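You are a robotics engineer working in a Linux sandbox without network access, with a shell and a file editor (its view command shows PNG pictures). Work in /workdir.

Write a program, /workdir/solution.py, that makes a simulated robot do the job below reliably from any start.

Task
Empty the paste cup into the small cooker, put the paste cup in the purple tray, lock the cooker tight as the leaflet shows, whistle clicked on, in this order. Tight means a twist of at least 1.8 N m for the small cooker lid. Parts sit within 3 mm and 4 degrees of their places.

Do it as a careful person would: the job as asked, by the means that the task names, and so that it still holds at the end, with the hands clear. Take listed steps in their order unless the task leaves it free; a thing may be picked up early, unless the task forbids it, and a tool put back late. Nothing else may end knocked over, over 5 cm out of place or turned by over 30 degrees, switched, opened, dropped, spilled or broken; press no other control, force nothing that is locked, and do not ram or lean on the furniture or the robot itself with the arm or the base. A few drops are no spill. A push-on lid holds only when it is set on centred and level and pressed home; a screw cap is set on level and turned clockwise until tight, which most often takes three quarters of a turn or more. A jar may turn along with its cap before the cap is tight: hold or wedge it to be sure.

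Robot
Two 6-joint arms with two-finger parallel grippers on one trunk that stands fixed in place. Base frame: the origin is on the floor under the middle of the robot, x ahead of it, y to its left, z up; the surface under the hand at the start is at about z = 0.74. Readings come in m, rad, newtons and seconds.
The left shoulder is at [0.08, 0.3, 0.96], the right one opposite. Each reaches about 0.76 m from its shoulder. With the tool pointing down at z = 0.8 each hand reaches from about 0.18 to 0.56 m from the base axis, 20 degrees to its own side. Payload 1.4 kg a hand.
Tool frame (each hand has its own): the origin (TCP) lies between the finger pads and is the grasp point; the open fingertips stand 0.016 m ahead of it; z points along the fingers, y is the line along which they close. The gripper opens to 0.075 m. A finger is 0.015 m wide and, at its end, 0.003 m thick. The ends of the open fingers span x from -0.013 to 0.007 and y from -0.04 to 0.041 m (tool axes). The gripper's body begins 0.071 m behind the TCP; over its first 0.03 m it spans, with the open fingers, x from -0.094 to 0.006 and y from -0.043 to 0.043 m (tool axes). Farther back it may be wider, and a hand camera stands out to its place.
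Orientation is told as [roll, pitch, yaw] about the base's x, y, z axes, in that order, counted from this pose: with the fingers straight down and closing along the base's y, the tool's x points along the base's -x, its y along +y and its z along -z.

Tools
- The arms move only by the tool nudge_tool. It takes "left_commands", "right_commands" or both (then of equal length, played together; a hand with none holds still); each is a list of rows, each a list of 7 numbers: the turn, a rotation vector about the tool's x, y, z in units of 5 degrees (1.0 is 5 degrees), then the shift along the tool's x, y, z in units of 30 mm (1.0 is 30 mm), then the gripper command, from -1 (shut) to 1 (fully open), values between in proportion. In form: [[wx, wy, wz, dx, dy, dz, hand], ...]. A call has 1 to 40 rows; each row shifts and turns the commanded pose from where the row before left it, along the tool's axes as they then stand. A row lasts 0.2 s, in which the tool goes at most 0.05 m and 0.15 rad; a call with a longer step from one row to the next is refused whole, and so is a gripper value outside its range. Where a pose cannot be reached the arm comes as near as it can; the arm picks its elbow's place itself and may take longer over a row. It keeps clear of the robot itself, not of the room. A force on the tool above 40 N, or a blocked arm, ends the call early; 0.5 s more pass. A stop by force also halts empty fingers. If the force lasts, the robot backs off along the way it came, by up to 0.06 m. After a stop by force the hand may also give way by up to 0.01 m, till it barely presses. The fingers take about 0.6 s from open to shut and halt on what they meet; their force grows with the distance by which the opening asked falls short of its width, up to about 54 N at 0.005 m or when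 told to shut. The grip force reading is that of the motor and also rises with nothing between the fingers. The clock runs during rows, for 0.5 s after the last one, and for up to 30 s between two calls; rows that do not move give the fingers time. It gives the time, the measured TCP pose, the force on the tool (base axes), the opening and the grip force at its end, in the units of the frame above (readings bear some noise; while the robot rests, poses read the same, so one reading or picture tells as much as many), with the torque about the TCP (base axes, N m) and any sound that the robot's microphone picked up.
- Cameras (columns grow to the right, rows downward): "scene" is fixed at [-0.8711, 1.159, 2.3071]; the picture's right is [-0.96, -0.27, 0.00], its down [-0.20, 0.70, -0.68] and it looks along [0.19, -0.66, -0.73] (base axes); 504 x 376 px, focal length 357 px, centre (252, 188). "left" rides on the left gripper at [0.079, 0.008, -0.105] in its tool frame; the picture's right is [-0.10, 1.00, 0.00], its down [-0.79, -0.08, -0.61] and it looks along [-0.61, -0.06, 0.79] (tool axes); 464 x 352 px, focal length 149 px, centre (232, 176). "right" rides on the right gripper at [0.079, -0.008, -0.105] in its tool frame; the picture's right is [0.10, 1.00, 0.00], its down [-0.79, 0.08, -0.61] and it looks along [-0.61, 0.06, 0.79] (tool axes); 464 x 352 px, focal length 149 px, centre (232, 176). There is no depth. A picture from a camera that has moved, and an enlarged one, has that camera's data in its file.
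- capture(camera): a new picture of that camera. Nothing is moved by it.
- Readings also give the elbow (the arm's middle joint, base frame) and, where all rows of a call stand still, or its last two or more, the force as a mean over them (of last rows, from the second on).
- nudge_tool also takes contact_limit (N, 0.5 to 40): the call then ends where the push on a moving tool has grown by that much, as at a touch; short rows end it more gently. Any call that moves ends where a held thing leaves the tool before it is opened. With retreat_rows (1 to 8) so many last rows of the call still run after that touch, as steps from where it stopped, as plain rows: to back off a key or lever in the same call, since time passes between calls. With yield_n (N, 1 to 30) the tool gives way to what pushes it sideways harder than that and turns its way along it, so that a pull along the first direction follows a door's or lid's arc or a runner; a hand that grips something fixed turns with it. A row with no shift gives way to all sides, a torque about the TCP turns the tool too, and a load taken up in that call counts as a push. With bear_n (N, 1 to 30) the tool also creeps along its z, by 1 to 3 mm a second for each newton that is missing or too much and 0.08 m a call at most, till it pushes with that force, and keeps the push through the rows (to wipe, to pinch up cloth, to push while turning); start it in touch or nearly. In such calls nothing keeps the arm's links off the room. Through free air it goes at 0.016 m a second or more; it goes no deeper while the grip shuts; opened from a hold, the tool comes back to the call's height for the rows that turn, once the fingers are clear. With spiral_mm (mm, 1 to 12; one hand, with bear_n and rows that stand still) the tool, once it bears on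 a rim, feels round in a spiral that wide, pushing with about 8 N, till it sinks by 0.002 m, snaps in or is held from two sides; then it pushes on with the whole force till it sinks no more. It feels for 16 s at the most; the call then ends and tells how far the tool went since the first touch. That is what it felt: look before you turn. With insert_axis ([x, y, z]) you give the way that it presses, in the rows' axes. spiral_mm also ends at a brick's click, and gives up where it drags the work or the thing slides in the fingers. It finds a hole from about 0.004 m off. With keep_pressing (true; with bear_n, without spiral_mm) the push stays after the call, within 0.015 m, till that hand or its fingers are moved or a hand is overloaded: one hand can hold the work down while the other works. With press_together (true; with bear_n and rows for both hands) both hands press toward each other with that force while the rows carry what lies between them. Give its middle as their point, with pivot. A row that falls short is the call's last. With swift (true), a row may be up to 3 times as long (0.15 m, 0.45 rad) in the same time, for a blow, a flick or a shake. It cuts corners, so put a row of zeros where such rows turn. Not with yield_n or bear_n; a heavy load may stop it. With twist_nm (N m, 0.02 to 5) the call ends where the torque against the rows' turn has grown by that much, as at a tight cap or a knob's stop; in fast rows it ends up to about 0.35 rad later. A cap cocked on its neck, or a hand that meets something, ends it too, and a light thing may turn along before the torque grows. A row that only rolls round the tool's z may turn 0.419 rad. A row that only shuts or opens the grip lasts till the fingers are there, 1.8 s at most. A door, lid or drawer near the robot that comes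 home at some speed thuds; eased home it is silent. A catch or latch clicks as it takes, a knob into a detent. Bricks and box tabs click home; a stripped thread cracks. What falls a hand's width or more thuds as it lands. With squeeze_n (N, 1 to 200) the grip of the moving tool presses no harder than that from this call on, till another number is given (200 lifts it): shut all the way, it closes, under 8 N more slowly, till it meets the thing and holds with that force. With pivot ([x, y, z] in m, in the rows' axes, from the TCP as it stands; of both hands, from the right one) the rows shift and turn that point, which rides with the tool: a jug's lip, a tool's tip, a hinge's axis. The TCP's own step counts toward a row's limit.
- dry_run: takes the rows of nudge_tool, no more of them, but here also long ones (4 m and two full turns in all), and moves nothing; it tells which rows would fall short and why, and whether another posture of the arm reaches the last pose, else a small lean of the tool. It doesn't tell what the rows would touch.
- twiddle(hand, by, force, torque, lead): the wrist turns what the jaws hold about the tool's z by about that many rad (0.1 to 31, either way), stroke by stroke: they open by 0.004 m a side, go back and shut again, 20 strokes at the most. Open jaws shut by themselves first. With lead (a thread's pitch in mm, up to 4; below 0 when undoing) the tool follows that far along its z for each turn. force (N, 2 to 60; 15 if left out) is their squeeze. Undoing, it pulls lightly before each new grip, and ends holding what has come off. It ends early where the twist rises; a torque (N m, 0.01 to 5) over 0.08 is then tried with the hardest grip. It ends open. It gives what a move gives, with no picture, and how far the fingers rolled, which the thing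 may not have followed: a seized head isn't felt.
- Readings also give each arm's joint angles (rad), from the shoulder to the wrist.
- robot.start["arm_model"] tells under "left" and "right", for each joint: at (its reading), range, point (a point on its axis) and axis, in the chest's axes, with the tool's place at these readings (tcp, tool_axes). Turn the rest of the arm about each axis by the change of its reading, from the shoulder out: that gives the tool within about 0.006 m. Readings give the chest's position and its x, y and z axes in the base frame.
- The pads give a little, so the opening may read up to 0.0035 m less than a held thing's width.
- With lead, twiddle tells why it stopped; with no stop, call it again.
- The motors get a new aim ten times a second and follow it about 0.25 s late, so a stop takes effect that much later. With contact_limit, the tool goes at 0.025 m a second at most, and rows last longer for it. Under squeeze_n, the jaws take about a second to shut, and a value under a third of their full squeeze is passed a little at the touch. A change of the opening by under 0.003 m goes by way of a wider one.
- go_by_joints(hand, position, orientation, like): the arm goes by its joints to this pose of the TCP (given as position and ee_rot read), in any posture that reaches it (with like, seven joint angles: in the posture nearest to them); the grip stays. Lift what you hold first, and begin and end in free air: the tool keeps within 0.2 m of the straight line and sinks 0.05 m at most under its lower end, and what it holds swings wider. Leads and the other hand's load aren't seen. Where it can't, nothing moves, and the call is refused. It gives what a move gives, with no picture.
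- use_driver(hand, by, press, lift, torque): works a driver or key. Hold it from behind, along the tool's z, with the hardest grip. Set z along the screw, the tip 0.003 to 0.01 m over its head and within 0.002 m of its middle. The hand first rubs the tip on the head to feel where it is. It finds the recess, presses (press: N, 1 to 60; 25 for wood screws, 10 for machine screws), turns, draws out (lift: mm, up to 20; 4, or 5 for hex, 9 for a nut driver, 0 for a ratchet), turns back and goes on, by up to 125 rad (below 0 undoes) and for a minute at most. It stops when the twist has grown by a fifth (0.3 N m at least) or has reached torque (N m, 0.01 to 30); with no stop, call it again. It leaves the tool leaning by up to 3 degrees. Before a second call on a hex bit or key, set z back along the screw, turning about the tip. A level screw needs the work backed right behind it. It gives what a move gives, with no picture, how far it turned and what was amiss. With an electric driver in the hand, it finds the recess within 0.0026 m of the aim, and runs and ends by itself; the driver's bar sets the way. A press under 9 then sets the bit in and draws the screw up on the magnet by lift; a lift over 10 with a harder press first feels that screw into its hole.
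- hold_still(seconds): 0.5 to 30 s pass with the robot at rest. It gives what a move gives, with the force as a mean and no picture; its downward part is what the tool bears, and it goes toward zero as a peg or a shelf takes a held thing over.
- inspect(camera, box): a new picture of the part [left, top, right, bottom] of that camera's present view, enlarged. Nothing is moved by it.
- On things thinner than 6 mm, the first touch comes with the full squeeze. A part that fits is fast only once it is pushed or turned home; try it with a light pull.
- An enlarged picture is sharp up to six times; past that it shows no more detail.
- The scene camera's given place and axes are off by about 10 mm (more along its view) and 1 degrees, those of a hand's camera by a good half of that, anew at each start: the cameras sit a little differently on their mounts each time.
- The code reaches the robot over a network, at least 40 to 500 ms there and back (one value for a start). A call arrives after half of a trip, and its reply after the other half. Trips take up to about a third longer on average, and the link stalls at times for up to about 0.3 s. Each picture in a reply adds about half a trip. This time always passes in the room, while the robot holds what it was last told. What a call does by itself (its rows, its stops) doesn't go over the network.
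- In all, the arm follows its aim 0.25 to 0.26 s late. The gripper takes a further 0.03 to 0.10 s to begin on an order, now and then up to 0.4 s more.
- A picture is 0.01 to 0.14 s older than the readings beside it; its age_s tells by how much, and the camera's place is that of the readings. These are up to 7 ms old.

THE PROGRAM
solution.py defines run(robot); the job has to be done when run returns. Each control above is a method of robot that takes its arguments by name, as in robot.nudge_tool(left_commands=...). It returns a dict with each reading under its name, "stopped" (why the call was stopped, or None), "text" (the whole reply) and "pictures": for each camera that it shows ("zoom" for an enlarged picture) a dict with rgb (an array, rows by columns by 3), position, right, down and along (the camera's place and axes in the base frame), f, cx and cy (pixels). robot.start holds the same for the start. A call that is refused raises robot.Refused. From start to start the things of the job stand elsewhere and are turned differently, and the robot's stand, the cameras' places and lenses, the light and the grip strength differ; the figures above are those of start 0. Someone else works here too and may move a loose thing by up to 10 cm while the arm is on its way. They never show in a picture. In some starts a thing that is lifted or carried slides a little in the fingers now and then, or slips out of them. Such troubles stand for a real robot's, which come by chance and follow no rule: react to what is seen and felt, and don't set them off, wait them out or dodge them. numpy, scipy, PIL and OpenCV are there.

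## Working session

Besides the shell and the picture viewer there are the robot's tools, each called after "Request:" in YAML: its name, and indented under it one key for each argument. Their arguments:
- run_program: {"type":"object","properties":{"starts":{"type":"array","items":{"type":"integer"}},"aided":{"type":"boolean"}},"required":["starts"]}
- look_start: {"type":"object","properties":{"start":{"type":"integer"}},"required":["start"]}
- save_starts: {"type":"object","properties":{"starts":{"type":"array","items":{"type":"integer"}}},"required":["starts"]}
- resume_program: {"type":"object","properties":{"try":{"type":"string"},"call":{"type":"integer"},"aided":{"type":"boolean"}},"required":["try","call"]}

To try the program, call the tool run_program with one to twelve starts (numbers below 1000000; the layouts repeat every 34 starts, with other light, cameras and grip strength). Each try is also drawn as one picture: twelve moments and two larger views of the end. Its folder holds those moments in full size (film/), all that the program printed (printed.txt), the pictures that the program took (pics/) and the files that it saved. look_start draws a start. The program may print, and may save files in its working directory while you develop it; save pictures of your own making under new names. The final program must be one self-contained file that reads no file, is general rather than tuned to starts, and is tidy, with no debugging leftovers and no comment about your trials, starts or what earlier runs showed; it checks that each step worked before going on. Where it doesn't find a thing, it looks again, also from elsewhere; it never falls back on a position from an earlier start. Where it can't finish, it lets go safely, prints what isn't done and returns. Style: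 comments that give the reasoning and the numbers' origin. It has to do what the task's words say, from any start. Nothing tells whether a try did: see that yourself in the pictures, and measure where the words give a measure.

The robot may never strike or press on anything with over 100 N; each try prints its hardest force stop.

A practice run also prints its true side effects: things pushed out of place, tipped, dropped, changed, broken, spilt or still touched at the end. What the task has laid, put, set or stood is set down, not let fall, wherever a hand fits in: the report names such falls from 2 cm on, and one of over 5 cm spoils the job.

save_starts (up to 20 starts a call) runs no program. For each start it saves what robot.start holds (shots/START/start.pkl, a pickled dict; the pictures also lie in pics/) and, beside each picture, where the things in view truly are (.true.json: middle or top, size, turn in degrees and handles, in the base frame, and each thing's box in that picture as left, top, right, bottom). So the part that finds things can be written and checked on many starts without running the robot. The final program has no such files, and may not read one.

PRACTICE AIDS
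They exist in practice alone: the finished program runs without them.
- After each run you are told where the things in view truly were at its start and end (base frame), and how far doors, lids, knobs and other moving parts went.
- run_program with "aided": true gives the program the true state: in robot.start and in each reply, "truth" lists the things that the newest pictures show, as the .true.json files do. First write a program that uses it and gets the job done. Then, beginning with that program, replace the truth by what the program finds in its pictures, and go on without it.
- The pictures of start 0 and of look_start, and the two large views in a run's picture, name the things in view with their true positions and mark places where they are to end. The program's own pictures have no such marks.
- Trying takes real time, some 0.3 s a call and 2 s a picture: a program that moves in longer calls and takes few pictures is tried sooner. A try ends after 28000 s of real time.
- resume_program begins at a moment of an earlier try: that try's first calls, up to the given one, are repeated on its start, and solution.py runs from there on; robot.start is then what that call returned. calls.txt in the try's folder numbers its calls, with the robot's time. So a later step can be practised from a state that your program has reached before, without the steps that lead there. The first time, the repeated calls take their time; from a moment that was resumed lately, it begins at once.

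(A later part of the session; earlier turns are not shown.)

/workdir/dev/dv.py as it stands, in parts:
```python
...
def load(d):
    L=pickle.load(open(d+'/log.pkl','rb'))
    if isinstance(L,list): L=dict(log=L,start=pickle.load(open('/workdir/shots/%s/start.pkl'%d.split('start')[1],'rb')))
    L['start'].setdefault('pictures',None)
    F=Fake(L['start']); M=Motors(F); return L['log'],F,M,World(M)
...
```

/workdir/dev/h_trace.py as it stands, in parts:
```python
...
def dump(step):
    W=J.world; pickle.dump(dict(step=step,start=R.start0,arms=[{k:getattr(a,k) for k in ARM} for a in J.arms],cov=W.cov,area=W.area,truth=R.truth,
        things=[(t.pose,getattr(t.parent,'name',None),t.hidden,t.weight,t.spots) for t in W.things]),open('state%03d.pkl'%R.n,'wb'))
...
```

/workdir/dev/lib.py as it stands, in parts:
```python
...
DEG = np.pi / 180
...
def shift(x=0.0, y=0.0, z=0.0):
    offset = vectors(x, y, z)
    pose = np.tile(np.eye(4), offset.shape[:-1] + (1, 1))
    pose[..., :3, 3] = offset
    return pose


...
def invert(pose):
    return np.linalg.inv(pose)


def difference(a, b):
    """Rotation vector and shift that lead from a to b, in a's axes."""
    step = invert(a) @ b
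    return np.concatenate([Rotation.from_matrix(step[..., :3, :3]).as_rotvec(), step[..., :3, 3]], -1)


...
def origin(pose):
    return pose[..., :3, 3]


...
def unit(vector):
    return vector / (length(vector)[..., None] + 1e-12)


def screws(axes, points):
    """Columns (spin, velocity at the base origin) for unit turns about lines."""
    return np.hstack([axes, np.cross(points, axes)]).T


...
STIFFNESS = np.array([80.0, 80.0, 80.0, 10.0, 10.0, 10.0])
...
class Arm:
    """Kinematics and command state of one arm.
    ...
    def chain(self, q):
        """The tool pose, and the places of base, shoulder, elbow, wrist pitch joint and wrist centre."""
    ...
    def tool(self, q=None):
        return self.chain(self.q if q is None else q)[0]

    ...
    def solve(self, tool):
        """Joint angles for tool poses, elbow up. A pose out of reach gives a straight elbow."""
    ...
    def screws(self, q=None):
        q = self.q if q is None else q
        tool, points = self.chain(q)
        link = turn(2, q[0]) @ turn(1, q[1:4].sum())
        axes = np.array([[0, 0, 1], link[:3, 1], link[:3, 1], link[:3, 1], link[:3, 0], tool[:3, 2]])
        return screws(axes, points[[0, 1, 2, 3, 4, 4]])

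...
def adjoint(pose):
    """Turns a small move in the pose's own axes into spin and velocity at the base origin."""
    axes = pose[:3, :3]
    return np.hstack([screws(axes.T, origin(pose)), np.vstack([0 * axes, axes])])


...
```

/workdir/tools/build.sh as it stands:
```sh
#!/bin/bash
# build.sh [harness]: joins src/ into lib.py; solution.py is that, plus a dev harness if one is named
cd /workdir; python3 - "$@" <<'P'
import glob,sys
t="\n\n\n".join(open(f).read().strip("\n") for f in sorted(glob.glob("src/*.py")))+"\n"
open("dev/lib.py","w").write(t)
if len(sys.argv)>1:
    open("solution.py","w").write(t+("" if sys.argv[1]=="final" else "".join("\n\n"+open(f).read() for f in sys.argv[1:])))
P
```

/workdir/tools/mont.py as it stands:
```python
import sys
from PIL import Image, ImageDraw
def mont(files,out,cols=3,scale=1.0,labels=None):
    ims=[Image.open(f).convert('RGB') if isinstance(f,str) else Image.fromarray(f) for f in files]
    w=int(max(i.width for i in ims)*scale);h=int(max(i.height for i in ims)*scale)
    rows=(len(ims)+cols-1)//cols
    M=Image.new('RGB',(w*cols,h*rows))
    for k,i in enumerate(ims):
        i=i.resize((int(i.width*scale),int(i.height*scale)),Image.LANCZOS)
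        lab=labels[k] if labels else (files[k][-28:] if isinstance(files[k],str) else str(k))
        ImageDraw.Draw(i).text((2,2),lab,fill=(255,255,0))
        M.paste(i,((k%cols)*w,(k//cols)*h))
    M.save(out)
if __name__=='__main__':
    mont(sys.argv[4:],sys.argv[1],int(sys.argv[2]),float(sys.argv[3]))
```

```bash
cd /workdir && cat src/70_job.py; cat dev/h_trace.py dev/replay.py tmp/e1.py
```

```text
# ----------------------------------------------------------------------- job

class Job(Hands):
    """The steps in the order of the task and of the leaflet. Each may be called again after a trouble."""

    def survey(self):
        world = self.world
        things = [thing for thing in world.things if thing.edges]
        if world.tray.pose is None:
            for arm in self.arms:
                any(world.calibrate(arm) for _ in range(2))
            self.motors.follow({arm: np.linspace(arm.q, lookout(arm, *LOOKOUTS[0]), 20) for arm in self.arms})
        self.search(things)
        feet = np.vstack([place(thing.world(), thing.skin[(thing.skin[:, 2] == 0) & (
            (length(thing.skin) < 0.1) | (thing is world.tray))]) for thing in things])[:, :2]
        world.area = feet.min(0) + 0.02, feet.max(0) - 0.02

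    def aim_cup(self):
        """Hold the cup over the pot, tipped by 30 degrees, well short of running. Gives the poses for the whole pour."""
        cup, pot = self.world.cup, self.world.pot
        arm = cup.holder()
        self.see(arm, cup)
        score, poses = self.plan.pour(arm, cup.pose)
        if not np.isfinite(score):
            self.free_hands()
            raise Trouble("the cup cannot be tipped over the pot as it is held")
        before, path = pot.world(), arm.solve(pot.world() @ poses @ invert(cup.pose))
        watcher = self.watch(arm, place(before, pot.skin), path[[0, 3, 7, -1]])
        self.motors.follow({arm: path[:4]}, 0.5)
        self.see(arm, cup)
        if not self.gripped(arm, cup) or pot not in self.scan(watcher) or not self.unmoved(pot, before):
            self.motors.follow({arm: path[3::-1]}, 0.5)
            self.check_grip(arm, cup)
            raise Trouble("the pot is not where it was")
        return poses

    def empty_cup(self):
        cup, pot = self.world.cup, self.world.pot
        for _ in range(3):
            if not cup.holder():
                score, arm, tool = self.plan.transfer(cup, self.plan.tray_places(), pour=True)
                if not np.isfinite(score):
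                    raise Trouble("no grasp of the cup allows pouring")
                self.pick(arm, cup, tool)
        if not cup.holder():
            raise Trouble("the cup keeps moving")
        arm, poses = cup.holder(), self.aim_cup()
        path = arm.solve(pot.world() @ poses @ invert(cup.pose))
        self.motors.follow({arm: path[4:]}, 0.28)
        # The paste is thick: it gets time, and a light shake for what clings.
        self.motors.send({arm: [arm.command]}, rest=20)
        self.motors.follow({arm: path[[-2, -1, -2, -1]]}, 0.8)
        self.motors.send({arm: [arm.command]}, rest=15)
        cup.weight = arm.load[0] = 0.6
        cup.spots = [(STEEL, points, weight) for _, points, weight in cup.spots]
        self.motors.follow({arm: path[::-1]}, 0.6)

    def stow_cup(self):
        world, cup = self.world, self.world.cup
        self.fetch(cup, self.plan.tray_places)
        self.set_down(cup, self.plan.tray_places)
        arm = self.look_at(cup)
        if world.floor(cup.world()) == TABLE:
            raise Trouble("the cup is not in the tray")
        # From above, paste colours the whole inside of the cup; a drop on the lip hardly counts.
        inside = [(YELLOW, np.vstack([ring(radius, 0.072, 12) for radius in (0.007, 0.014, 0.02)]), 1)]
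        if world.shoot(arm, world.frame(arm, [cup])).spot_score(invert(arm.camera()) @ cup.world(), inside) > 0.15:
            raise Trouble("there is still paste in the cup", redo=self.empty_cup)

    def seated(self, thing, support, height, play):
        """Whether a thing sits level, within its play of a support's axis, and at most 4 mm too high."""
        pose = invert(support.world()) @ thing.world()
        return length(origin(pose)[:2]) < play and abs(pose[2, 3] - height) < 0.004 and lean(pose) < 3 * DEG

    def seat_gasket(self):
        gasket, pot = self.world.gasket, self.world.pot
        # The outer finger comes to rest on the rim, with the gasket just at the top of its recess.
        goal = Goal(pot, shift(z=POT_TOP)[None], entry=0.0)
        gasket.hidden = False
        self.fetch(gasket, lambda: goal)
        arm, (_, seat, watcher) = gasket.holder(), self.carry(gasket, lambda: goal)
        self.lower(gasket, goal, seat, watcher)
        if not self.seated(gasket, pot, POT_TOP + 0.002, 0.0025):
            raise Trouble("the gasket has strayed on the way down")
        self.release(gasket, pot)
        pot.spots[0] = (GLOSS, *pot.spots[0][1:])  # the rim now looks black as well as grey
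        seen = self.see(watcher, gasket, pot) + self.see(arm, gasket, pot)
        if gasket not in seen or not self.seated(gasket, pot, GASKET_SEAT, 0.003):
            raise Trouble("the gasket does not lie in its seat")

    def set_lid(self):
        gasket, lid, pot = self.world.gasket, self.world.lid, self.world.pot
        goal = Goal(pot, upright(0, 0, LID_SEAT, LOCK_TURN)[None], entry=0.008)
        gasket.hidden = False
        self.fetch(lid, lambda: goal)
        arm, (_, seat, watcher) = lid.holder(), self.carry(lid, lambda: goal)
        if not self.seated(gasket, pot, GASKET_SEAT, 0.004):
            raise Trouble("the gasket has left its seat", redo=self.seat_gasket)
        gasket.hidden = True
        self.lower(lid, goal, seat, watcher)
        self.press(lid, 1.0)
        # A lid that has missed rests on the rim, 9 mm higher.
        if lid not in self.see(watcher, lid, pot) or not self.seated(lid, pot, LID_SEAT, 0.005):
            raise Trouble("the lid has not dropped into its seat")
        # The first 10 degrees take little twist and bring the lugs under the rim.
        arc = pot.world() @ turn(2, np.linspace(0, -10, 11) * DEG) @ invert(pot.world())
        self.motors.follow({arm: arm.solve(arc @ arm.tool())}, 0.15, touch=True)
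        self.release(lid, pot)
        self.see(watcher, lid, pot)

    def lock_angle(self):
        return heading(invert(self.world.pot.world()) @ self.world.lid.world())

    def squeeze(self, roles, poses):
        """Push the handles together, a newton harder each time. Gives the angle left and the twist that was felt."""
        pot, radius, twist = self.world.pot.world(), roles[0][2], 0.0
        for force in np.r_[2:PUSH_FORCE + 5.1] * 0.195 / radius:
            tips = {way: place(invert(pot) @ arm.tool(), PUSH_POINT[None])[0] for arm, way, *_ in roles}
            apart = np.diff([np.arctan2(tips[way][1] + way * 0.014, tips[way][0]) for way in (1, -1)])[0]
            if apart < -7 * DEG or any(abs(tips[way][2] - PUSH_HEIGHT[way]) > 0.012 for way in tips):
                return 0.0, 0.0  # a hand has slipped off
            if twist > 2.2 and force * radius > (PUSH_FORCE + 0.5) * 0.195:
                break
            # Each hand is aimed where it is now, but at its proper height and radius; what the command
            # leads by is the force. The pot's side is aimed at its first place, so that nothing drifts.
            across, commands = (pot @ turn(2, apart / 2))[:3, 1], {}
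            for (arm, way, *_), tool in zip(roles, poses(0, apart).values()):
                q = arm.solve(tool)
                commands[arm] = [arm.aim(q, arm.deflection(q, way * force * across, PUSH_POINT))]
            self.motors.send(commands, rest=3, stray=25 * DEG)
            # Friction makes the hand that holds read low, so the smaller reading is a lower bound.
            twist = min(abs(arm.wrench[2] + np.cross(origin(arm.tool() - pot), arm.wrench[3:])[2]) for arm in self.arms)
        return apart, twist

    def tighten(self):
        """One hand's shut fingers stop the pot's handle while the other's push the lid's handle onto it."""
        world, plan, lid, pot = self.world, self.plan, self.world.lid, self.world.pot
        if not self.seated(lid, pot, LID_SEAT, 0.005):
            raise Trouble("the lid is not in its seat", redo=self.set_lid)
        roles, before = plan.pushers(pot.world()), pot.world()
        if roles is None:
            raise Trouble("the handles are out of reach")

        def poses(pot_angle, lid_angle):
            return {arm: plan.push_poses(pot.world(), way, pot_angle if way > 0 else lid_angle, *pose)
                    for arm, way, *pose in roles}

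        for arm, *_ in roles:
            q = arm.solve(shift(z=0.05) @ poses(-8 * DEG, self.lock_angle() + 8 * DEG)[arm])
            if arm is roles[0][0]:
                self.make_way(arm, q)
            arm.opening = 0.0
            self.travel(arm, q)
            if lid not in self.see(arm, lid, pot) or not self.unmoved(pot, before):
                raise Trouble("the cooker is not where it was")
        beside = poses(-5 * DEG, self.lock_angle() + 5 * DEG)
        self.motors.follow({arm: plan.line(arm, tool) for arm, tool in beside.items()}, 0.3)
        for arm, tool in beside.items():
            self.settle(arm, PUSH_POINT, place(tool, PUSH_POINT[None])[0], gauge(tool, 6, 4, 2))
        touching = poses(0, self.lock_angle())
        self.motors.follow({arm: plan.line(arm, tool) for arm, tool in touching.items()}, 0.15, touch=True)
        apart, twist = self.squeeze(roles, poses)
        self.motors.send({arm: np.linspace(arm.command, arm.aim(arm.solve(tool)), 8)
                          for arm, tool in poses(-6 * DEG, apart + 6 * DEG).items()})
        for arm in self.arms:
            self.rise(arm, 0.07, 0.4)
        world.loosen(pot, spread(0, 3, 3, 0))
        world.put(lid, pot.world() @ upright(0, 0, LID_SEAT, apart), spread(0.5, 3, 1, 1), pot)
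        self.look_at(lid)
        if twist < 1.8 or self.lock_angle() > 6 * DEG:
            raise Trouble("the lid is not tight")

    def click_whistle(self):
        whistle, lid = self.world.whistle, self.world.lid
        goal = Goal(lid, shift(z=WHISTLE_SEAT)[None], entry=0.011)
        self.fetch(whistle, lambda: goal)
        _, seat, watcher = self.carry(whistle, lambda: goal)
        self.motors.heard = ""
        self.lower(whistle, goal, seat, watcher)
        for force in (2, 4, 6, 8):
            if "snap" not in self.motors.heard:
                self.press(whistle, force)
        if "snap" not in self.motors.heard:
            raise Trouble("the whistle has not clicked on")
        self.release(whistle, lid)
        self.see(watcher, whistle, lid)

    def withdraw(self):
        self.free_hands()
        for arm in self.arms:
            self.park(arm)

    def work(self, steps):
        """Carry out steps of (method, things needed, words) in order. Gives the words for those not done."""
        methods, index, fresh = [step[0] for step in steps], 0, True
        troubles = dict.fromkeys(methods, 0)
        while index < len(steps) and max(troubles.values()) < 6:
            method, needed, _ = steps[index]
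            try:
                if not fresh:
                    self.recover(needed)
                method()
                index, fresh = index + 1, True
            except Trouble as trouble:
                print("Trouble: %s." % trouble)
                troubles[method] += 1
                index, fresh = methods.index(trouble.redo or method), False
        return [words for _, _, words in steps[index:]]


def run(robot):
    job = Job(robot)
    tray, lid, pot, cup, gasket, whistle, _ = job.world.things
    undone = job.work([
        (job.survey, [], "find the things"),
        (job.empty_cup, [cup, pot], "empty the paste cup into the cooker"),
        (job.stow_cup, [cup, tray], "put the cup in the tray"),
        (job.seat_gasket, [gasket, pot], "lay the gasket in the rim"),
        (job.set_lid, [lid, pot], "set the lid on"),
        (job.tighten, [lid], "turn the lid tight"),
        (job.click_whistle, [whistle, lid], "click the whistle on")])
    undone += job.work([(job.withdraw, [], "clear the hands")])
    print("Not done: %s." % "; ".join(undone) if undone else "All steps are done.")
# ---- dev: trace
import traceback, json as _json
NAMES={'tray':'purple tray','lid':'small cooker lid','pot':'small cooker','cup':'paste cup','gasket':'gasket','whistle':'red-topped whistle','leaflet':'leaflet'}
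def true_pose(truth,name):
    o=truth.get(NAMES.get(name))
    if o is None or name=='leaflet': return None
    a=o['yaw']*DEG; off={'pot':0.054,'lid':0.0625}.get(name,0); x,y=o['centre'][0]-off*np.cos(a),o['centre'][1]-off*np.sin(a)
    return upright(x,y,o['foot_top_z'][0],a if name in('pot','lid','tray') else 0)
def fm(v,k=1e3,n=1): return '('+','.join(('%.'+str(n)+'f')%(x*k) for x in np.ravel(v))+')'
def nm(a): return a.name if hasattr(a,'name') else ('goal:'+nm(a.support) if isinstance(a,Goal) else ('%.3g'%a if isinstance(a,float) else (a if isinstance(a,str) else '')))
R=None; J=None; DEPTH=[0]; PICS=True
def stamp(): return '%3d %5.1f '%(R.n,R.last['time_s'])+' '*DEPTH[0]
def traced(cls,name,after=None,pre=True):
    f=getattr(cls,name)
    def g(self,*a,**k):
        if pre: say(stamp()+name,*[nm(x) for x in a])
        DEPTH[0]+=1
        try: r=f(self,*a,**k)
        except Trouble as t:
            if not getattr(t,'said',0): t.said=1; say(stamp()+'TROUBLE',t)
            raise
        finally: DEPTH[0]-=1
        if after:
            o=after(self,r,*a,**k)
            if o: say(stamp()+o)
        return r
    setattr(cls,name,g)
def dots(im,px,col,s,r=1.0):
    for u,v in px:
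        if abs(u)<3000 and abs(v)<3000: cv2.circle(im,(int(round((u*s-.5)*16)),int(round((v*s-.5)*16))),int(r*16),col,-1,cv2.LINE_AA,4)
def a_find(W,ok,pic,t):
    if not PICS: return ('+' if ok else 'MISS')+' %s %s'%(pic.arm.name[0],t.name)+('' if t.pose is None else ' s%.2f'%W.visible(pic,t,t.world())[1]) if not ok and t.pose is not None and W.visible(pic,t,t.world())[1]>.1 else None
    e=R.log[-1]
    if 'im' not in e.keys():
        im=cv2.resize(e['cam']['rgb'],None,fx=2,fy=2,interpolation=cv2.INTER_CUBIC); m=cv2.resize(pic.free,None,fx=2,fy=2,interpolation=cv2.INTER_NEAREST)
        im[cv2.morphologyEx(m,cv2.MORPH_GRADIENT,np.ones((2,2)))>0]=(0,255,255); 
        for x in R.log: x.pop('im',None)
        e['im']=im
    share=0
    if t.pose is not None:
        rows,share=W.visible(pic,t,t.world())
        if len(rows): dots(e['im'],pic.project(invert(pic.arm.camera())@t.world(),rows[:,:3])[0],(0,255,0) if ok else (255,0,0),2)
    cv2.imwrite('v%03d.jpg'%e['n'],e['im'][...,::-1],[1,88])
    if not ok and share<.3 and e['box'] is None: return
    T=true_pose(R.truth,t.name) if NAMES[t.name] in R.fresh else None; o=''
    if t.pose is not None:
        P=t.world(); o=' at'+fm(origin(P),1,4)+('y%.1f'%(heading(P)/DEG) if t.turns else '')+' l%.1f'%(lean(P)/DEG)
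        if T is not None: o+=' err'+fm(origin(P)-origin(T))+('y%.1f'%(((heading(P)-heading(T))/DEG+90)%180-90) if t.turns else '')
    n=getattr(W,'note',None); W.note=None
    return '%s %s %s s%.1f%s %s'%('+' if ok else 'MISS',pic.arm.name[0],t.name,share,o,'' if n is None else ' '.join('%.2f/%.2f'%x for x in n[0])+' !%d'%n[1])
def a_settle(H,r,arm,point,goal,allowed): return 'settled '+fm(allowed@(place(arm.tool(),point[None])[0]-goal),1)
def a_straight(H,r,arm,tool,*a,**k): return 'straight %s to%s miss%s rot%s'%(arm.name[0],fm(origin(tool),1,3),fm(origin(arm.tool())-origin(tool)),fm(difference(tool,arm.tool())[:3],1/DEG))
def a_travel(H,r,arm,*qs): return 'travel %s %s t%d miss%s'%(arm.name[0],fm(origin(arm.tool()),1,3),np.arccos(-arm.tool()[2,2])/DEG,fm(min((arm.q-q for q in qs),key=length),1/DEG))
def rel(arm):
    W=J.world; t=W.held(arm)
    if t is None: return ''
    b=W.lid if t is W.whistle else W.pot; P=t.world(); d=origin(P)-origin(b.world())
    return ' %s rel%s l%.1f'%(t.name,fm(d),lean(P)/DEG)+(' y%.1f'%(heading(invert(b.world())@P)/DEG) if t.turns else '') if length(d[:2])<.03 else ' z%.4f'%P[2,3]
traced(World,'find',a_find,False); traced(Hands,'settle',a_settle,False); traced(Hands,'straight',a_straight,False); traced(Hands,'travel',a_travel,False)
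traced(Motors,'adjust',lambda M,r,arm,c:'adjust'+fm(c,1/DEG,2)+rel(arm),False)
traced(Motors,'jaws',lambda M,r,arm,o:'jaws %s %.0f -> %.1f'%(arm.name[0],o*1e3,arm.width*1e3)+rel(arm),False)
traced(Motors,'lean',lambda M,r,arm,l:'lean %.1f%s F%s %s'%(l[0],rel(arm),fm(arm.wrench[3:],1),M.heard),False)
traced(Motors,'sink',lambda M,r,arm,p,d:'sink %.1f%s F%s lead%s %s'%(d*1e3,rel(arm),fm(arm.wrench[3:],1),fm(arm.lead(),1/DEG),M.heard),False)
def a_send(M,r,commands,rest=1,stray=0):
    if stray>.3:
        P=J.world.pot.world(); return 'push '+' '.join('%s tip%s tw%.2f F%s'%(a.name[0],fm(place(invert(P)@a.tool(),PUSH_POINT[None]),1e3,0),a.wrench[2]+np.cross(origin(a.tool())-origin(P),a.wrench[3:])[2],fm(a.wrench[3:],1,0)) for a in M.arms)
traced(Motors,'send',a_send,False)
def a_seated(H,r,t,s,h,play):
    P=invert(s.world())@t.world(); return 'SEATED %s %s %s up %.1f tilt %.1f yaw %.1f'%(r,t.name,fm(origin(P)[:2]),(P[2,3]-h)*1e3,lean(P)/DEG,heading(P)/DEG)
traced(Job,'seated',a_seated,False)
for n in 'search look_at pick carry lower release set_down recover'.split(): traced(Hands,n)
for n in 'survey empty_cup stow_cup seat_gasket set_lid tighten click_whistle'.split(): traced(Job,n)
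_init=Job.__init__
def _job(self,robot):
    global J; J=self; _init(self,robot)
Job.__init__=_job
#CUT
# state is saved at each step's start; RESUME = (run dir, call) goes on from there
RESUME=None
ARM=('q','offset','mount','command','lag','bias','load','opening','width','travel','wrench')
def dump(step):
    W=J.world; pickle.dump(dict(step=step,start=R.start0,arms=[{k:getattr(a,k) for k in ARM} for a in J.arms],cov=W.cov,area=W.area,truth=R.truth,
        things=[(t.pose,getattr(t.parent,'name',None),t.hidden,t.weight,t.spots) for t in W.things]),open('state%03d.pkl'%R.n,'wb'))
_work=Job.work
def work(self,steps):
    global RESUME
    if RESUME:
        S=RESUME; RESUME=None; W=self.world; W.cov,W.area=S['cov'],S['area']; by={x.name:x for x in (*W.things,*self.arms)}
        for a,d in zip(self.arms,S['arms']): a.__dict__.update(d)
        for t,(t.pose,p,t.hidden,t.weight,t.spots) in zip(W.things,S['things']): t.parent=by.get(p)
        steps=steps[[s[0].__name__ for s in steps].index(S['step']):]
    return _work(self,steps)
Job.work=work
def saving(name):
    f=getattr(Job,name)
    def g(self): dump(name); return f(self)
    g.__name__=name; setattr(Job,name,g)
for n in 'survey empty_cup stow_cup seat_gasket set_lid tighten click_whistle'.split(): saving(n)
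_run=run
def run(robot):
    global R,RESUME; R=Rec(robot); t0=_time.time(); R.start0=robot.start
    if RESUME:
        R.n=RESUME[1]; RESUME=pickle.load(open('/workdir/runs/%s/state%03d.pkl'%RESUME,'rb')); R.start=R.start0=RESUME['start']; R.truth=RESUME['truth']; R.last=R.start
    try: _run(R)
    except BaseException: say(traceback.format_exc()); raise
    finally:
        for x in R.log: x.pop('im',None)
        R.save(); say('real %.0f s, %d calls, %d pictures'%(_time.time()-t0,R.n,len(R.log)),{k:round(v) for k,v in R.t.items()},'cpu %.0f'%_time.process_time())
"replay.py rundir from to [things] [-v n,n]: the vision again on logged pictures; from must be a step start"
import sys,re; sys.path[:0]=['/workdir/dev']
from dv import *
def restore(d,n,M,W):
    S=pickle.load(open(d+'/state%03d.pkl'%n,'rb')); W.cov,W.area=S['cov'],S['area']; by={x.name:x for x in (*W.things,*M.arms)}
    for a,x in zip(M.arms,S['arms']): a.__dict__.update(x)
    for t,(t.pose,p,t.hidden,t.weight,t.spots) in zip(W.things,S['things']): t.parent=by.get(p)
def steps(d): return [(int(m[1]),m[2]) for m in re.finditer(r'^ *(\d+) +[\d.]+ (survey|empty_cup|stow_cup|seat_gasket|set_lid|tighten|click_whistle)',open(d+'/say.txt').read(),re.M)]
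def replay(d,a,b,names=None,show=(),hook=None,quiet=False):
    L=pickle.load(open(d+'/log.pkl','rb')); pics={e['n']:e for e in L['log']}
    L['start']['pictures']=None; F=Fake(L['start']); M=Motors(F); W=World(M); P=Planner(W); restore(d,a,M,W); by={t.name:t for t in W.things}; ims=[]; out=[]
    moves=dict(L.get('moves',[])); text=open(d+'/say.txt').read().splitlines(); picking=None
    for l in text:
        m=re.match(r' *(\d+) +[\d.]+ +(.*)',l)
        if not m: continue
        n,w=int(m[1]),m[2].split()
        if n<a or n>b or not w: continue
        for k in sorted(moves):
            if k<=n:
                r=moves.pop(k)
                if k>a: M.take({**r,'text':''})
        if w[0]=='pick': picking=by[w[2]]
        if w[0]=='lower' and w[1]=='lid': W.gasket.hidden=True
        if w[0]=='jaws' and w[2]=='0' and picking:
            arm=M.arms[w[1]=='r']; t=picking; picking=None; tools=P.holds[t].tools.reshape(-1,4,4); here=invert(t.world())@arm.tool()
            tool=tools[np.argmin(length(difference(here,tools)[:,:3]))]
            if 'moves' in L: grip=invert(here); grip=shift(y=-(grip@tool)[1,3])@grip
            else: grip=invert(invert(t.world())@shift(z=.002*(t is W.gasket))@t.world()@tool)
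            W.put(t,arm.tool()@grip,np.hypot(slip(1.5,1),spread(1,1,.3,0)),arm)
        if w[0]=='release':
            t=by[w[1]]; sup=by.get(w[2]) if len(w)>2 else None
            if sup is None: W.put(t,upright(*origin(t.world())[:2],W.floor(t.world()),heading(t.world())),spread(.3,3,4,.5))
            else: W.put(t,t.world(),spread(2,2,2,2),sup)
        if w[0] in('+','MISS') and n>a and n in pics:
            e=pics[n]; t=by[w[2]]; arm=M.arms[e['h']=='right']
            if 'pic' not in e:
                for x in pics.values(): x.pop('pic',None)
                at(F,M,e); e['pic']=W.shoot(arm)
            W.note=None; t0=time.time(); ok=W.find(e['pic'],t); T=true_pose(e['truth'],t.name) if NAMES[t.name] in e['fresh'] else None
            if hook: hook(W,e,t,ok)
            if names and t.name not in names: continue
            o=''
            if t.pose is not None and T is not None:
                sup=W.lid if t is W.whistle else W.pot; S=true_pose(e['truth'],sup.name); er=(origin(t.world())-origin(T))*1e3
                low=place(t.world(),t.skin)[:,2].min(); er[2]=(low-T[2,3])*1e3
                o='err(%.1f,%.1f,%.1f) l%.1f'%(*er,lean(t.world())/DEG)
                if t is not sup and length(origin(T-S)[:2])<.03: o+=' REL(%.1f,%.1f)'%tuple(er[:2]-origin(sup.world()-S)[:2]*1e3)
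            out.append('%d %s %s %s%s s%.1f %s %s'%(n,'+' if ok else 'MISS',e['h'][0],t.name,'*' if t.holder() else '',0 if t.pose is None else W.visible(e['pic'],t,t.world())[1],o,'' if W.note is None else ' '.join('%.2f/%.2f'%x for x in W.note[0])+' !%d'%W.note[1]))
            if not quiet: print(out[-1],flush=True)
            if n in show: ims=[x for x in ims if x[0]!=n]+[(n,overlay(W,e['pic'],e['cam']['rgb'],[x for x in W.things[1:6] if not x.hidden]))]
    if ims: mont([x[1] for x in ims],'/workdir/tmp/m.png',2,.8)
    return out
if __name__=='__main__':
    A=sys.argv[1:]; show=()
    if '-v' in A: i=A.index('-v'); show=[int(x) for x in A[i+1].split(',')]; A=A[:i]
    d='/workdir/runs/'+A[0]; a=int(A[1]) if A[1].isdigit() else [n for n,s in steps(d) if s==A[1]][0]
    replay(d,a,int(A[2]) if A[2][0]!='+' else a+int(A[2]),A[3].split(',') if len(A)>3 else None,show)
"true camera pose for each picture from things at their true places; then joint offsets that explain it"
import sys,glob; sys.path[:0]=['dev']
from replay import *
import re
for d in sys.argv[1:]:
    d='runs/'+d; L=pickle.load(open(d+'/log.pkl','rb')); L['start']['pictures']=None; F=Fake(L['start']); M=Motors(F); W=World(M); out=[]
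    for e in L['log'][:2]: at(F,M,e); W.calibrate(M.arms[e['h']=='right'])
    for a in M.arms:
        s=W.slot[a,'mount']; W.cov[s]=0; W.cov[:,s]=0
    for e in L['log'][2:]:
        at(F,M,e); arm=M.arms[e['h']=='right']; W.cov[:]=0; W.loosen((arm,'joints'),np.full(6,1.5*DEG)); use=[]
        for t in W.things[1:6]:
            T=true_pose(e['truth'],t.name); t.pose=None
            if T is not None:
                o=e['truth'][NAMES[t.name]]
                if T[2,3]<.76 and o['tilt']<1 and not(t is not W.gasket and T[2,3]>.745) or (t is W.lid and abs(T[2,3]-.838)<.0015 and arm.width>0 and all(abs(a.width-.039)>.003 for a in M.arms)):
                    W.put(t,T,spread(.1,.4,.4,.3)); use+=[t]*(NAMES[t.name] in e['fresh'])
        pic=Picture(e['cam'],arm,M.arms); seen=[]
        for t in use:
            if W.visible(pic,t,t.world())[1]>.35 and W.track(pic,t,[np.zeros(6)]): seen.append(t.name)
        if len(seen)>=2 or set(seen)&{'pot','lid'}:
            c=W.motion(arm); out.append(dict(n=e['n'],h=e['h'],q=arm.q-arm.offset,off=arm.offset.copy(),cov=W.cov[W.slot[arm,'joints'],W.slot[arm,'joints']].copy(),w=arm.width,seen=seen))
    pickle.dump(out,open('tmp/off_%s.pkl'%d[5:],'wb'))
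```

```bash
cd /workdir && ls tmp/off_* runs | tr '\n' ' '; cat dev/dv.py | head -40; cat > tmp/e2.py <<'E'
import sys,glob; sys.path[:0]=['dev']
from replay import *
L=pickle.load(open('runs/026_start5/log.pkl','rb')) if os.path.exists('runs/026_start5') else None
E
ls runs/026* | head -5
```

```text
tmp/off_021_start11.pkl tmp/off_021_start13.pkl tmp/off_021_start3.pkl tmp/off_021_start5.pkl tmp/off_021_start6.pkl tmp/off_021_start7.pkl tmp/off_026_start0.pkl tmp/off_026_start2.pkl tmp/off_026_start4.pkl tmp/off_026_start5.pkl  runs: 002_start1 004_start0 005_start0 006_start0 006_start2 007_start0 007_start2 007_start4 008_start10 009_start0 010_start0 011_start0 012_start0 013_start0 014_start0 015_start0 016_start0 017_start0 018_start0 019_start0 020_start0 020_start4 021_start0 021_start1 021_start10 021_start11 021_start13 021_start2 021_start3 021_start5 021_start6 021_start7 021_start8 021_start9 022_start28 022_start4 023_start0 024_start0 025_start0 025_start5 026_start0 026_start2 026_start4 026_start5 027_start0 "offline helpers"
import sys,pickle,time; sys.path[:0]=['/workdir/dev','/workdir/tools']
from lib import *
import lib
from mont import mont
np.set_printoptions(precision=4,suppress=True,linewidth=200)
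wrap=lambda a:(a+np.pi)%(2*np.pi)-np.pi
NAMES={'tray':'purple tray','lid':'small cooker lid','pot':'small cooker','cup':'paste cup','gasket':'gasket','whistle':'red-topped whistle','leaflet':'leaflet'}
def true_pose(truth,name):
    o=truth.get(NAMES[name])
    if o is None: return None
    a=o['yaw']*DEG; off={'pot':0.054,'lid':0.0625}.get(name,0); x,y=o['centre'][0]-off*np.cos(a),o['centre'][1]-off*np.sin(a)
    if name=='leaflet': return upright(x-0.0965,y,.74,0)
    return upright(x,y,o['foot_top_z'][0],a if name in('pot','lid','tray') else 0)
class Fake:
    def __init__(s,start): s.start=start; s.e=None
    def capture(s,**k): return {'pictures':{'x':s.e['cam']}}
    inspect=capture
def load(d):
    L=pickle.load(open(d+'/log.pkl','rb'))
    if isinstance(L,list): L=dict(log=L,start=pickle.load(open('/workdir/shots/%s/start.pkl'%d.split('start')[1],'rb')))
    L['start'].setdefault('pictures',None)
    F=Fake(L['start']); M=Motors(F); return L['log'],F,M,World(M)
def at(F,M,e): F.e=e; M.take({**e['r'],'text':''})
def dots(im,px,col,s,r=1.0):
    for u,v in px:
        if abs(u)<3000 and abs(v)<3000: cv2.circle(im,(int(round((u*s-.5)*16)),int(round((v*s-.5)*16))),int(r*16),col,-1,cv2.LINE_AA,4)
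def overlay(W,pic,rgb,things,s=2,mask=True):
    im=cv2.resize(rgb,None,fx=s,fy=s,interpolation=cv2.INTER_CUBIC)
    if mask:
        m=cv2.resize(pic.free,None,fx=s,fy=s,interpolation=cv2.INTER_NEAREST); im[cv2.morphologyEx(m,cv2.MORPH_GRADIENT,np.ones((2,2)))>0]=(0,255,255)
    for t in things:
        if t.pose is None or not t.edges: continue
        rows,_=W.visible(pic,t,t.world())
        if len(rows): dots(im,pic.project(invert(pic.arm.camera())@t.world(),rows[:,:3])[0],(0,255,0),s)
    return im
def err(t,truth):
    T=true_pose(truth,t.name)
    if t.pose is None or T is None: return '-'
    P=t.world(); d=(origin(P)-origin(T))*1e3; a=wrap(heading(P)-heading(T))/DEG
runs/026_start0:
calls.txt
film
film.png
log.pkl
```

```bash
cd /workdir && tools/build.sh >/dev/null 2>&1; cat > tmp/e2.py <<'E'
import sys,glob; sys.path[:0]=['dev']
from replay import *
st=pickle.load(open('shots/0/start.pkl','rb')); arms={h:Arm(st,h) for h in('left','right')}
def cols(a,q,kind):
    S=a.screws(q); Si=np.linalg.inv(S); T,P=a.chain(q)
    if kind=='j': return np.eye(6)*2.5*DEG
    if kind=='tr': return Si@adjoint(T)[:,:3]*3*DEG
    if kind=='ts': return Si@adjoint(T)[:,3:]*.005
    if kind=='br': return Si@adjoint(shift(*a.base))[:,:2]*1.5*DEG
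    if kind=='bs': return Si@adjoint(shift(*a.base))[:,3:]*.005
    if kind=='wr': return Si@adjoint(shift(*origin(T)))[:,:3]*3*DEG
    if kind=='gain': return np.diag(q-np.array([0,-.9,1.3,0,0,0]))*.03
    if kind=='grav':
        pts=[(P[2],6),(P[3],4),(origin(T),8)]; tau=np.zeros(6)
        for k,(p,w) in enumerate(pts):
            Jz=(S[3:]+np.cross(S[:3].T,p).T)[2]*w; Jz[[2,3,6][k]:]=0; tau+=Jz
        return np.diag(tau/STIFFNESS)[:,1:5]*.5
    if kind=='len':
        d=unit(np.diff(P,axis=0)); return Si@np.vstack([np.zeros((3,4)),d.T])*.003
models=[['j'],['tr'],['tr','ts'],['wr','bs'],['j','tr'],['j','ts'],['j','tr','ts'],['j','br'],['j','bs'],['j','br','bs'],['j','gain'],['j','grav'],['j','len'],['j','wr'],['j','wr','bs'],['j','tr','ts','bs'],['j','tr','ts','br','bs','gain','grav','len']]
res={}
for f in sorted(glob.glob('tmp/off_*.pkl')):
    D=pickle.load(open(f,'rb'))
    for h in arms:
        E=[e for e in D if e['h']==h and not abs(e['w']-.039)<.003]
        if len(E)<8: continue
        a=arms[h]; row=[]
        for m in models:
            A=[];b=[];ld=0
            for e in E:
                C=e['cov']+np.eye(6)*(.1*DEG)**2; Lw=np.linalg.inv(np.linalg.cholesky(C))
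                A.append(Lw@np.hstack([cols(a,e['q']+e['off']/2,k) for k in m])); b.append(Lw@e['off'])
            w=np.ones(len(E))
            for it in range(4):
                AA=np.vstack([x*np.sqrt(u) for x,u in zip(A,w)]); bb=np.concatenate([x*np.sqrt(u) for x,u in zip(b,w)])
                th=np.linalg.solve(AA.T@AA+np.eye(AA.shape[1]),AA.T@bb); r=np.array([((y-x@th)**2).sum() for x,y in zip(A,b)]); w=1/(1+r/30)
            row.append(np.median(r))
            res[f,h,tuple(m)]=th
        print(f[8:-4].ljust(12),h[0],'%2d'%len(E),' '.join('%5.1f'%x for x in row))
print([ '+'.join(m) for m in models])
pickle.dump(res,open('tmp/e2.pkl','wb'))
E
python3 tmp/e2.py
```

```text
026_start0   l 18  13.7 136.5  18.3  13.3  13.0  12.4  12.3  13.8   6.9   6.3   7.4  10.6   9.5  13.9   6.4   6.5   2.1
026_start0   r 13  15.5  27.4  16.8  14.8  15.3  15.3  15.6  15.7  14.7  13.2  16.5  15.0  14.2  14.8  13.5  12.8   8.0
026_start2   r 12   6.3  17.1   7.4   7.1   7.0   6.4   6.8   7.1   7.1   8.0   4.7   7.4   5.8   7.1   8.3   6.9   4.5
026_start4   l 10  11.5  11.5  10.2  11.2   7.2   7.8   4.7   8.0   8.7   6.3   5.1   4.4  10.4   6.9   5.2   4.0   2.9
026_start4   r 15  13.3  17.5  10.7  25.7   6.6  10.2   7.2   7.6   8.2   4.3  10.2   8.5  10.2   5.4   4.8   7.3   4.0
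026_start5   l 30   7.2  13.8  12.9  14.9   8.0   6.2   6.7   7.1   6.4   6.4   5.4   5.6   5.6   7.4   5.8   4.3   2.7
026_start5   r 29  99.4 361.8 262.3 347.7 107.3 123.4 107.4  95.8  62.2  44.2  75.5 119.5 114.5 102.7  46.5  62.3  48.7
['j', 'tr', 'tr+ts', 'wr+bs', 'j+tr', 'j+ts', 'j+tr+ts', 'j+br', 'j+bs', 'j+br+bs', 'j+gain', 'j+grav', 'j+len', 'j+wr', 'j+wr+bs', 'j+tr+ts+bs', 'j+tr+ts+br+bs+gain+grav+len']
```

```bash
cd /workdir && cat > tmp/e3.py <<'E'
import sys,glob; sys.path[:0]=['dev']
from replay import *
st=pickle.load(open('shots/0/start.pkl','rb')); arms={h:Arm(st,h) for h in('left','right')}
D=pickle.load(open('tmp/off_%s.pkl'%sys.argv[1],'rb')); h=sys.argv[2]; a=arms[h]
f=lambda v,k,w='%5.1f':' '.join(w%(x*k) for x in v)
for e in D:
    if e['h']!=h: continue
    A,B=a.tool(e['q']),a.tool(e['q']+e['off']); d=difference(A,B); S=adjoint(invert(shift(*origin(A))))@a.screws(e['q']); sd=np.sqrt(np.diag(S@e['cov']@S.T))
    print('%3d'%e['n'],'q',f(e['q'],1/DEG,'%4.0f'),'| pos',f(origin(B-A),1e3),'| rw',f(A[:3,:3]@d[:3],1/DEG,'%4.1f'),'| rt',f(d[:3],1/DEG,'%4.1f'),'| sd %.1f %.1f'%(sd[:3].max()/DEG,sd[3:].max()*1e3),'w%.0f'%(e['w']*1e3),''.join(s[0] for s in e['seen']))
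E
python3 tmp/e3.py 026_start5 right; python3 tmp/e3.py 026_start0 left
```

```text
  4 q    0  -95   73    3   -0    0 | pos  -4.3   0.3  -5.5 | rw  2.3  4.0 -4.6 | rt -0.6  4.0  5.1 | sd 0.2 0.9 w75 lpcgw
  7 q   36  -77   58    2  -11   30 | pos  -1.6 -10.2  -5.2 | rw -0.9  3.8 -4.5 | rt  2.2  3.8  3.9 | sd 0.1 0.8 w75 lpcgw
 11 q   -1  -91  128  -96   -1   -3 | pos   4.2   1.1 -17.9 | rw  5.1  4.4 -1.4 | rt -1.6  4.5  5.0 | sd 0.3 0.9 w75 pc
 22 q   29  -52   55  -20  -25   76 | pos   0.6  -9.2  -8.4 | rw  1.0  2.7 -5.2 | rt  3.8  1.5  4.3 | sd 0.9 0.8 w52 p
 47 q   49  -27   21  -36    8  -16 | pos   1.7 -20.6 -20.4 | rw -2.4  5.7 -3.3 | rt -1.1  4.8  5.0 | sd 0.2 1.0 w30 cgw
 60 q   31  -71   89  -63    0   -4 | pos  -3.3  -9.0 -15.4 | rw  0.8  5.5 -3.9 | rt -0.0  4.3  5.3 | sd 1.2 1.4 w6 p
 65 q   31  -68   95  -73   -1   -3 | pos  -1.4 -10.4 -14.3 | rw  0.4  5.6 -3.1 | rt -0.4  4.7  4.4 | sd 0.1 0.5 w6 pcw
 70 q   31  -73   85  -56   -1   -4 | pos  -2.4 -10.0 -15.8 | rw  0.1  6.3 -3.5 | rt -0.3  5.5  4.7 | sd 0.2 0.6 w30 pcw
 72 q  -29  -56   67  -35   -8   17 | pos   4.8  12.9  -8.8 | rw  3.9  2.1 -3.2 | rt  0.4  4.3  3.3 | sd 0.4 1.5 w70 l
 74 q  -30  -53   77  -47   -9   16 | pos   6.3  13.9  -7.1 | rw  4.4  1.6 -4.5 | rt  0.2  4.5  4.7 | sd 0.4 1.0 w70 l
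 82 q   16  -72   82  -31    5  -23 | pos  -6.1   1.9  -1.7 | rw -0.8  5.5 -5.2 | rt -0.9  5.1  5.6 | sd 0.4 3.6 w39 cw
 88 q   16  -73   90  -41    5  -23 | pos  -5.5   2.1   1.1 | rw -0.9  5.4 -4.9 | rt -0.7  5.1  5.2 | sd 0.4 3.5 w39 cw
101 q   17  -71   80  -29    5  -23 | pos  -5.3   1.5   4.7 | rw -1.7  5.0 -5.0 | rt -0.1  5.2  5.2 | sd 0.4 3.6 w39 cw
106 q   16  -68   82  -33    7  -23 | pos  -5.9   7.7   7.1 | rw -2.0  5.6 -4.9 | rt -0.3  5.7  5.2 | sd 0.4 3.6 w39 cw
110 q   17  -71   87  -38    5  -21 | pos  -3.2   2.2   6.5 | rw -2.0  5.2 -4.7 | rt  0.1  5.6  4.6 | sd 0.4 3.6 w39 cw
114 q   17  -71   87  -38    5  -21 | pos  -2.3   0.7   5.7 | rw -1.8  5.4 -4.4 | rt -0.2  5.6  4.6 | sd 0.4 3.6 w39 cw
119 q   17  -71   86  -36    4  -23 | pos  -3.8   2.7   9.7 | rw -2.1  5.0 -4.8 | rt  0.0  5.6  4.7 | sd 0.4 3.6 w39 cw
134 q    0  -99   76   -1    1   -5 | pos  -2.9  -1.1  -0.5 | rw  2.6  5.6 -4.9 | rt -0.9  5.5  5.6 | sd 0.2 1.7 w70 lcw
162 q    0  -98   76   -2    1   -4 | pos   7.4   0.9  -2.5 | rw -0.9  3.8 -1.1 | rt  1.0  3.9  0.7 | sd 0.4 2.2 w0 p
220 q    1  -99   75   -2    0   -5 | pos  -2.6  -4.5  -2.9 | rw  2.7  5.1 -4.6 | rt -1.1  5.0  5.4 | sd 0.3 1.6 w0 pc
224 q   39  -79   62   -2  -12   30 | pos  11.6 -14.8 -13.2 | rw  0.4  6.2 -4.4 | rt  0.6  6.1  4.5 | sd 0.3 1.3 w0 pc
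244 q  -30  -86   73    3    2  -36 | pos  -1.2  10.7  -9.6 | rw  4.4  2.7 -4.8 | rt -3.9  2.5  5.3 | sd 0.2 1.8 w0 pc
255 q    0  -98   76   -2   -0   -5 | pos  10.0  -1.6 -21.6 | rw  4.0  5.4 -3.9 | rt -2.5  5.2  5.2 | sd 0.3 1.9 w0 pc
259 q   38  -79   62   -2  -11   29 | pos   7.0 -14.5 -14.4 | rw  0.0  4.7 -4.2 | rt  1.0  4.7  4.1 | sd 0.3 1.4 w0 pc
263 q  -15  -59   44   -5    3  -21 | pos  -6.7  13.6 -15.1 | rw  3.5  4.0 -5.8 | rt -1.8  4.0  6.5 | sd 0.4 2.1 w0 p
267 q   17  -71   59   -2   -4    9 | pos   2.4  -0.1 -20.0 | rw -1.6  3.6 -3.6 | rt  2.0  3.9  3.0 | sd 0.5 1.8 w0 p
271 q   23  -67   63  -33  -11   13 | pos   1.9  -1.4 -32.4 | rw -0.1  4.0 -4.1 | rt  2.3  4.0  3.4 | sd 1.3 1.6 w0 p
279 q  -30  -86   73    3    2  -37 | pos  -0.1  10.3 -14.1 | rw  4.8  3.2 -5.0 | rt -4.3  3.0  5.5 | sd 0.2 1.9 w0 pc
287 q    0  -98   75   -2    0   -6 | pos  12.4  -1.4 -24.1 | rw  4.3  5.7 -3.8 | rt -2.8  5.4  5.3 | sd 0.3 1.8 w0 pc
291 q   38  -79   63   -2  -12   29 | pos   6.8 -14.5 -13.4 | rw  0.0  4.8 -4.3 | rt  0.9  4.8  4.1 | sd 0.3 1.4 w0 pc
299 q   17  -71   58   -1   -4    9 | pos   5.5  -9.8 -25.3 | rw  2.5  4.7 -3.9 | rt -2.0  4.5  4.4 | sd 0.2 1.3 w0 pc
319 q    0  -98   75   -3   -0   -5 | pos  13.4  -2.2 -29.0 | rw  4.6  5.3 -3.6 | rt -3.1  5.0  5.2 | sd 0.3 1.8 w0 pc
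323 q   39  -79   63   -3  -11   29 | pos   6.4 -15.5 -15.9 | rw  0.2  4.4 -4.0 | rt  0.7  4.3  4.0 | sd 0.3 1.3 w0 pc
327 q  -15  -58   43   -4    3  -21 | pos  -7.4  14.0 -16.5 | rw  3.4  3.9 -6.1 | rt -1.7  4.0  6.8 | sd 0.4 1.9 w0 p
339 q  -19  -63   58  -29   11  -23 | pos   5.8  31.3  -4.1 | rw  1.6  1.4 -1.3 | rt -0.7  1.3  2.0 | sd 0.6 3.2 w0 p
343 q  -29  -86   73    3    2  -37 | pos  -4.6  22.2  -4.5 | rw  2.6  2.7 -5.8 | rt -2.0  2.8  6.0 | sd 0.4 2.7 w0 p
 18 q  -26  -86  100  -61  -32   26 | pos   1.1   4.7 -11.0 | rw  2.1  0.9 -1.3 | rt  1.0  2.3  0.8 | sd 0.2 1.3 w75 lp
 29 q  -12  -74   86  -39  -27   43 | pos   0.2   3.9  -4.5 | rw  1.5  1.5 -2.1 | rt  1.8  2.0  1.4 | sd 0.2 0.7 w75 pgw
 38 q  -38  -50   48   -6   -0   -3 | pos   1.7  10.2  -0.8 | rw  1.8  2.3 -2.5 | rt  0.1  3.0  2.5 | sd 0.3 1.3 w75 cgw
 51 q  -41  -45   25  -17  -14   19 | pos   2.1  10.8  -8.8 | rw  2.8  0.9 -1.9 | rt  0.9  2.9  1.7 | sd 0.1 0.8 w75 lp
 55 q  -41  -45   25  -17  -14   19 | pos   1.8  10.4  -9.8 | rw  2.7  1.0 -2.1 | rt  1.1  2.9  1.8 | sd 0.1 0.7 w75 lp
 59 q  -41  -45   25  -17  -14   19 | pos   1.6  10.3  -9.8 | rw  2.8  0.9 -1.9 | rt  0.9  2.9  1.7 | sd 0.1 0.7 w75 lp
 64 q  -41  -45   25  -17  -14   19 | pos   1.4   9.6 -10.1 | rw  2.8  0.9 -1.9 | rt  0.9  2.9  1.8 | sd 0.1 0.8 w75 lp
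 78 q  -41  -42   17  -11  -14   19 | pos   0.4   9.4 -12.6 | rw  2.9  1.2 -1.6 | rt  0.9  3.2  1.3 | sd 0.4 1.5 w75 p
140 q  -37  -66   52  -30  -20   19 | pos   5.8  12.8  -9.8 | rw  1.4  2.0 -1.3 | rt  1.7  2.2  0.1 | sd 0.4 1.5 w0 l
159 q   -1  -97   74   -1    0   -2 | pos   1.6   2.8  -8.0 | rw -0.1  3.2 -2.7 | rt  1.1  3.3  2.5 | sd 0.2 2.4 w0 lc
163 q  -37  -64   50  -29  -20   19 | pos   3.9  12.1 -11.0 | rw  1.6  1.4 -1.5 | rt  1.5  2.1  0.6 | sd 0.4 1.6 w0 l
177 q  -37  -64   49  -29  -20   20 | pos   2.5   9.0 -11.2 | rw  2.4  0.9 -1.7 | rt  1.1  2.5  1.3 | sd 0.4 1.2 w0 l
188 q   -1  -96   73   -0    1   -3 | pos   2.4   2.4  -7.9 | rw -0.0  3.2 -2.8 | rt  1.0  3.2  2.6 | sd 0.3 2.5 w0 lc
192 q  -38  -65   50  -29  -20   19 | pos   4.6  12.9 -11.0 | rw  1.4  1.6 -1.3 | rt  1.5  2.0  0.3 | sd 0.4 1.9 w0 l
199 q  -38  -65   50  -29  -20   19 | pos   2.9   9.0 -12.0 | rw  2.3  0.8 -1.7 | rt  1.1  2.5  1.3 | sd 0.4 1.2 w0 l
210 q   -1  -96   73    0    1   -3 | pos   1.9   1.8  -6.4 | rw  0.2  3.1 -2.7 | rt  0.8  3.1  2.6 | sd 0.3 2.4 w0 lc
214 q  -38  -64   49  -29  -20   19 | pos   4.3  13.3 -10.3 | rw  1.5  1.6 -1.3 | rt  1.5  2.1  0.3 | sd 0.4 2.0 w0 l
218 q  -38  -64   49  -29  -20   19 | pos   2.7   9.3 -11.3 | rw  2.3  0.9 -1.7 | rt  1.1  2.5  1.3 | sd 0.4 1.3 w0 l
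```

```bash
cd /workdir && cat dev/rec.py; cat dev/h_probe.py | head -30; cat tools/build.sh
```

```text
# ---- dev harness
import pickle, time as _time
np.set_printoptions(precision=4, suppress=True, linewidth=200)
def say(*a):
    with open('say.txt', 'a') as f: print(*a, file=f)
class Rec:
    def __init__(s, robot):
        s.robot = robot; s.start = robot.start; s.Refused = robot.Refused; s.n = 0; s.t = {}; s.log = []; s.moves = []; s.last = robot.start; s.truth = {o['name']: o for o in robot.start.get('truth', [])}; s.fresh = []
    def __getattr__(s, k):
        def f(**kw):
            s.n += 1; t0 = _time.time(); r = getattr(s.robot, k)(**kw); s.t[k] = s.t.get(k, 0) + _time.time() - t0
            for l in r['text'].splitlines():
                if r.get('stopped') or any(w in l for w in ('short', 'reach', 'heard', 'clear')): say('    TEXT', l[:200]) if ':' not in l[:30] or any(w in l for w in ('short', 'reach', 'heard', 'clear', 'stop')) else 0
            if 'left_position' in r: s.last = r; s.moves.append((s.n, {a: b for a, b in r.items() if a not in ('pictures', 'text', 'truth')}))
            if r.get('truth'): s.truth.update({o['name']: o for o in r['truth']}); s.fresh = [o['name'] for o in r['truth']]
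            if k in ('capture', 'inspect'):
                s.log.append(dict(n=s.n, h=kw['camera'], box=kw.get('box'), cam=list(r['pictures'].values())[0], r={a: b for a, b in s.last.items() if a not in ('pictures', 'text', 'truth')}, truth=dict(s.truth), fresh=s.fresh))
            return r
        return f
    def save(s): pickle.dump(dict(start={k: v for k, v in s.start.items() if k != 'pictures'}, log=s.log, moves=s.moves), open('log.pkl', 'wb'))
import pickle
def run(robot):
    M=Motors(robot); L,Rr=M.arms; rng=np.random.default_rng(1); out=[]
    M.follow({a: np.linspace(a.q, lookout(a,*LOOKOUTS[0]),20) for a in M.arms})
    def rows(poses):
        s=difference(poses[:-1],poses[1:]); return np.c_[s[:,:3]/(5*DEG),s[:,3:]/0.03,np.ones(len(s))].tolist()
    def gp(qa,qb): return gap_between(np.vstack(arm_parts(L,qa,.075)),np.vstack(arm_parts(Rr,qb,.075)))
    n=0
    while n<260:
        c=np.array([rng.uniform(.35,.55),rng.uniform(-.12,.12),rng.uniform(.9,1.02)])
        def rnd(a,c):
            return hand(*c,rng.uniform(-80,80)*DEG-a.side*40*DEG,rng.uniform(5,60)*DEG)
        TL=rnd(L,c+rng.normal(size=3)*.05+[0,.03,0]); TR=rnd(Rr,c+rng.normal(size=3)*.05)
        way=shift(y=-np.linspace(.22,0,30))@TR; qL=L.solve(TL); qR=Rr.solve(way)
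        if L.slack(qL)<5*DEG or Rr.slack(qR).min()<5*DEG: continue
        g=np.array([gp(qL,q) for q in qR])
        if g[0]<.1 or g[-1]>0.0: continue
        pl=np.array([L.tool(L.command)]*6+list(L.tool(np.linspace(L.command,qL,6)[1:]))+[TL]*29)
        pr=np.array(list(Rr.tool(np.linspace(Rr.command,qR[0],6)))+[way[0]]*5+list(way[1:]))
        try: r=robot.dry_run(left_commands=rows(pl),right_commands=rows(pr))
        except robot.Refused as e: print('refused',e); n+=1; continue
        out.append((qL,qR,g,r['text'])); n+=1
        if n<4: print((g*1e3).round(), r['text'][:900])
    pickle.dump((robot.start['arm_model'],out),open('probe.pkl','wb'))
#!/bin/bash
# build.sh [harness]: joins src/ into lib.py; solution.py is that, plus a dev harness if one is named
cd /workdir; python3 - "$@" <<'P'
import glob,sys
t="\n\n\n".join(open(f).read().strip("\n") for f in sorted(glob.glob("src/*.py")))+"\n"
open("dev/lib.py","w").write(t)
if len(sys.argv)>1:
    open("solution.py","w").write(t+("" if sys.argv[1]=="final" else "".join("\n\n"+open(f).read() for f in sys.argv[1:])))
P
```

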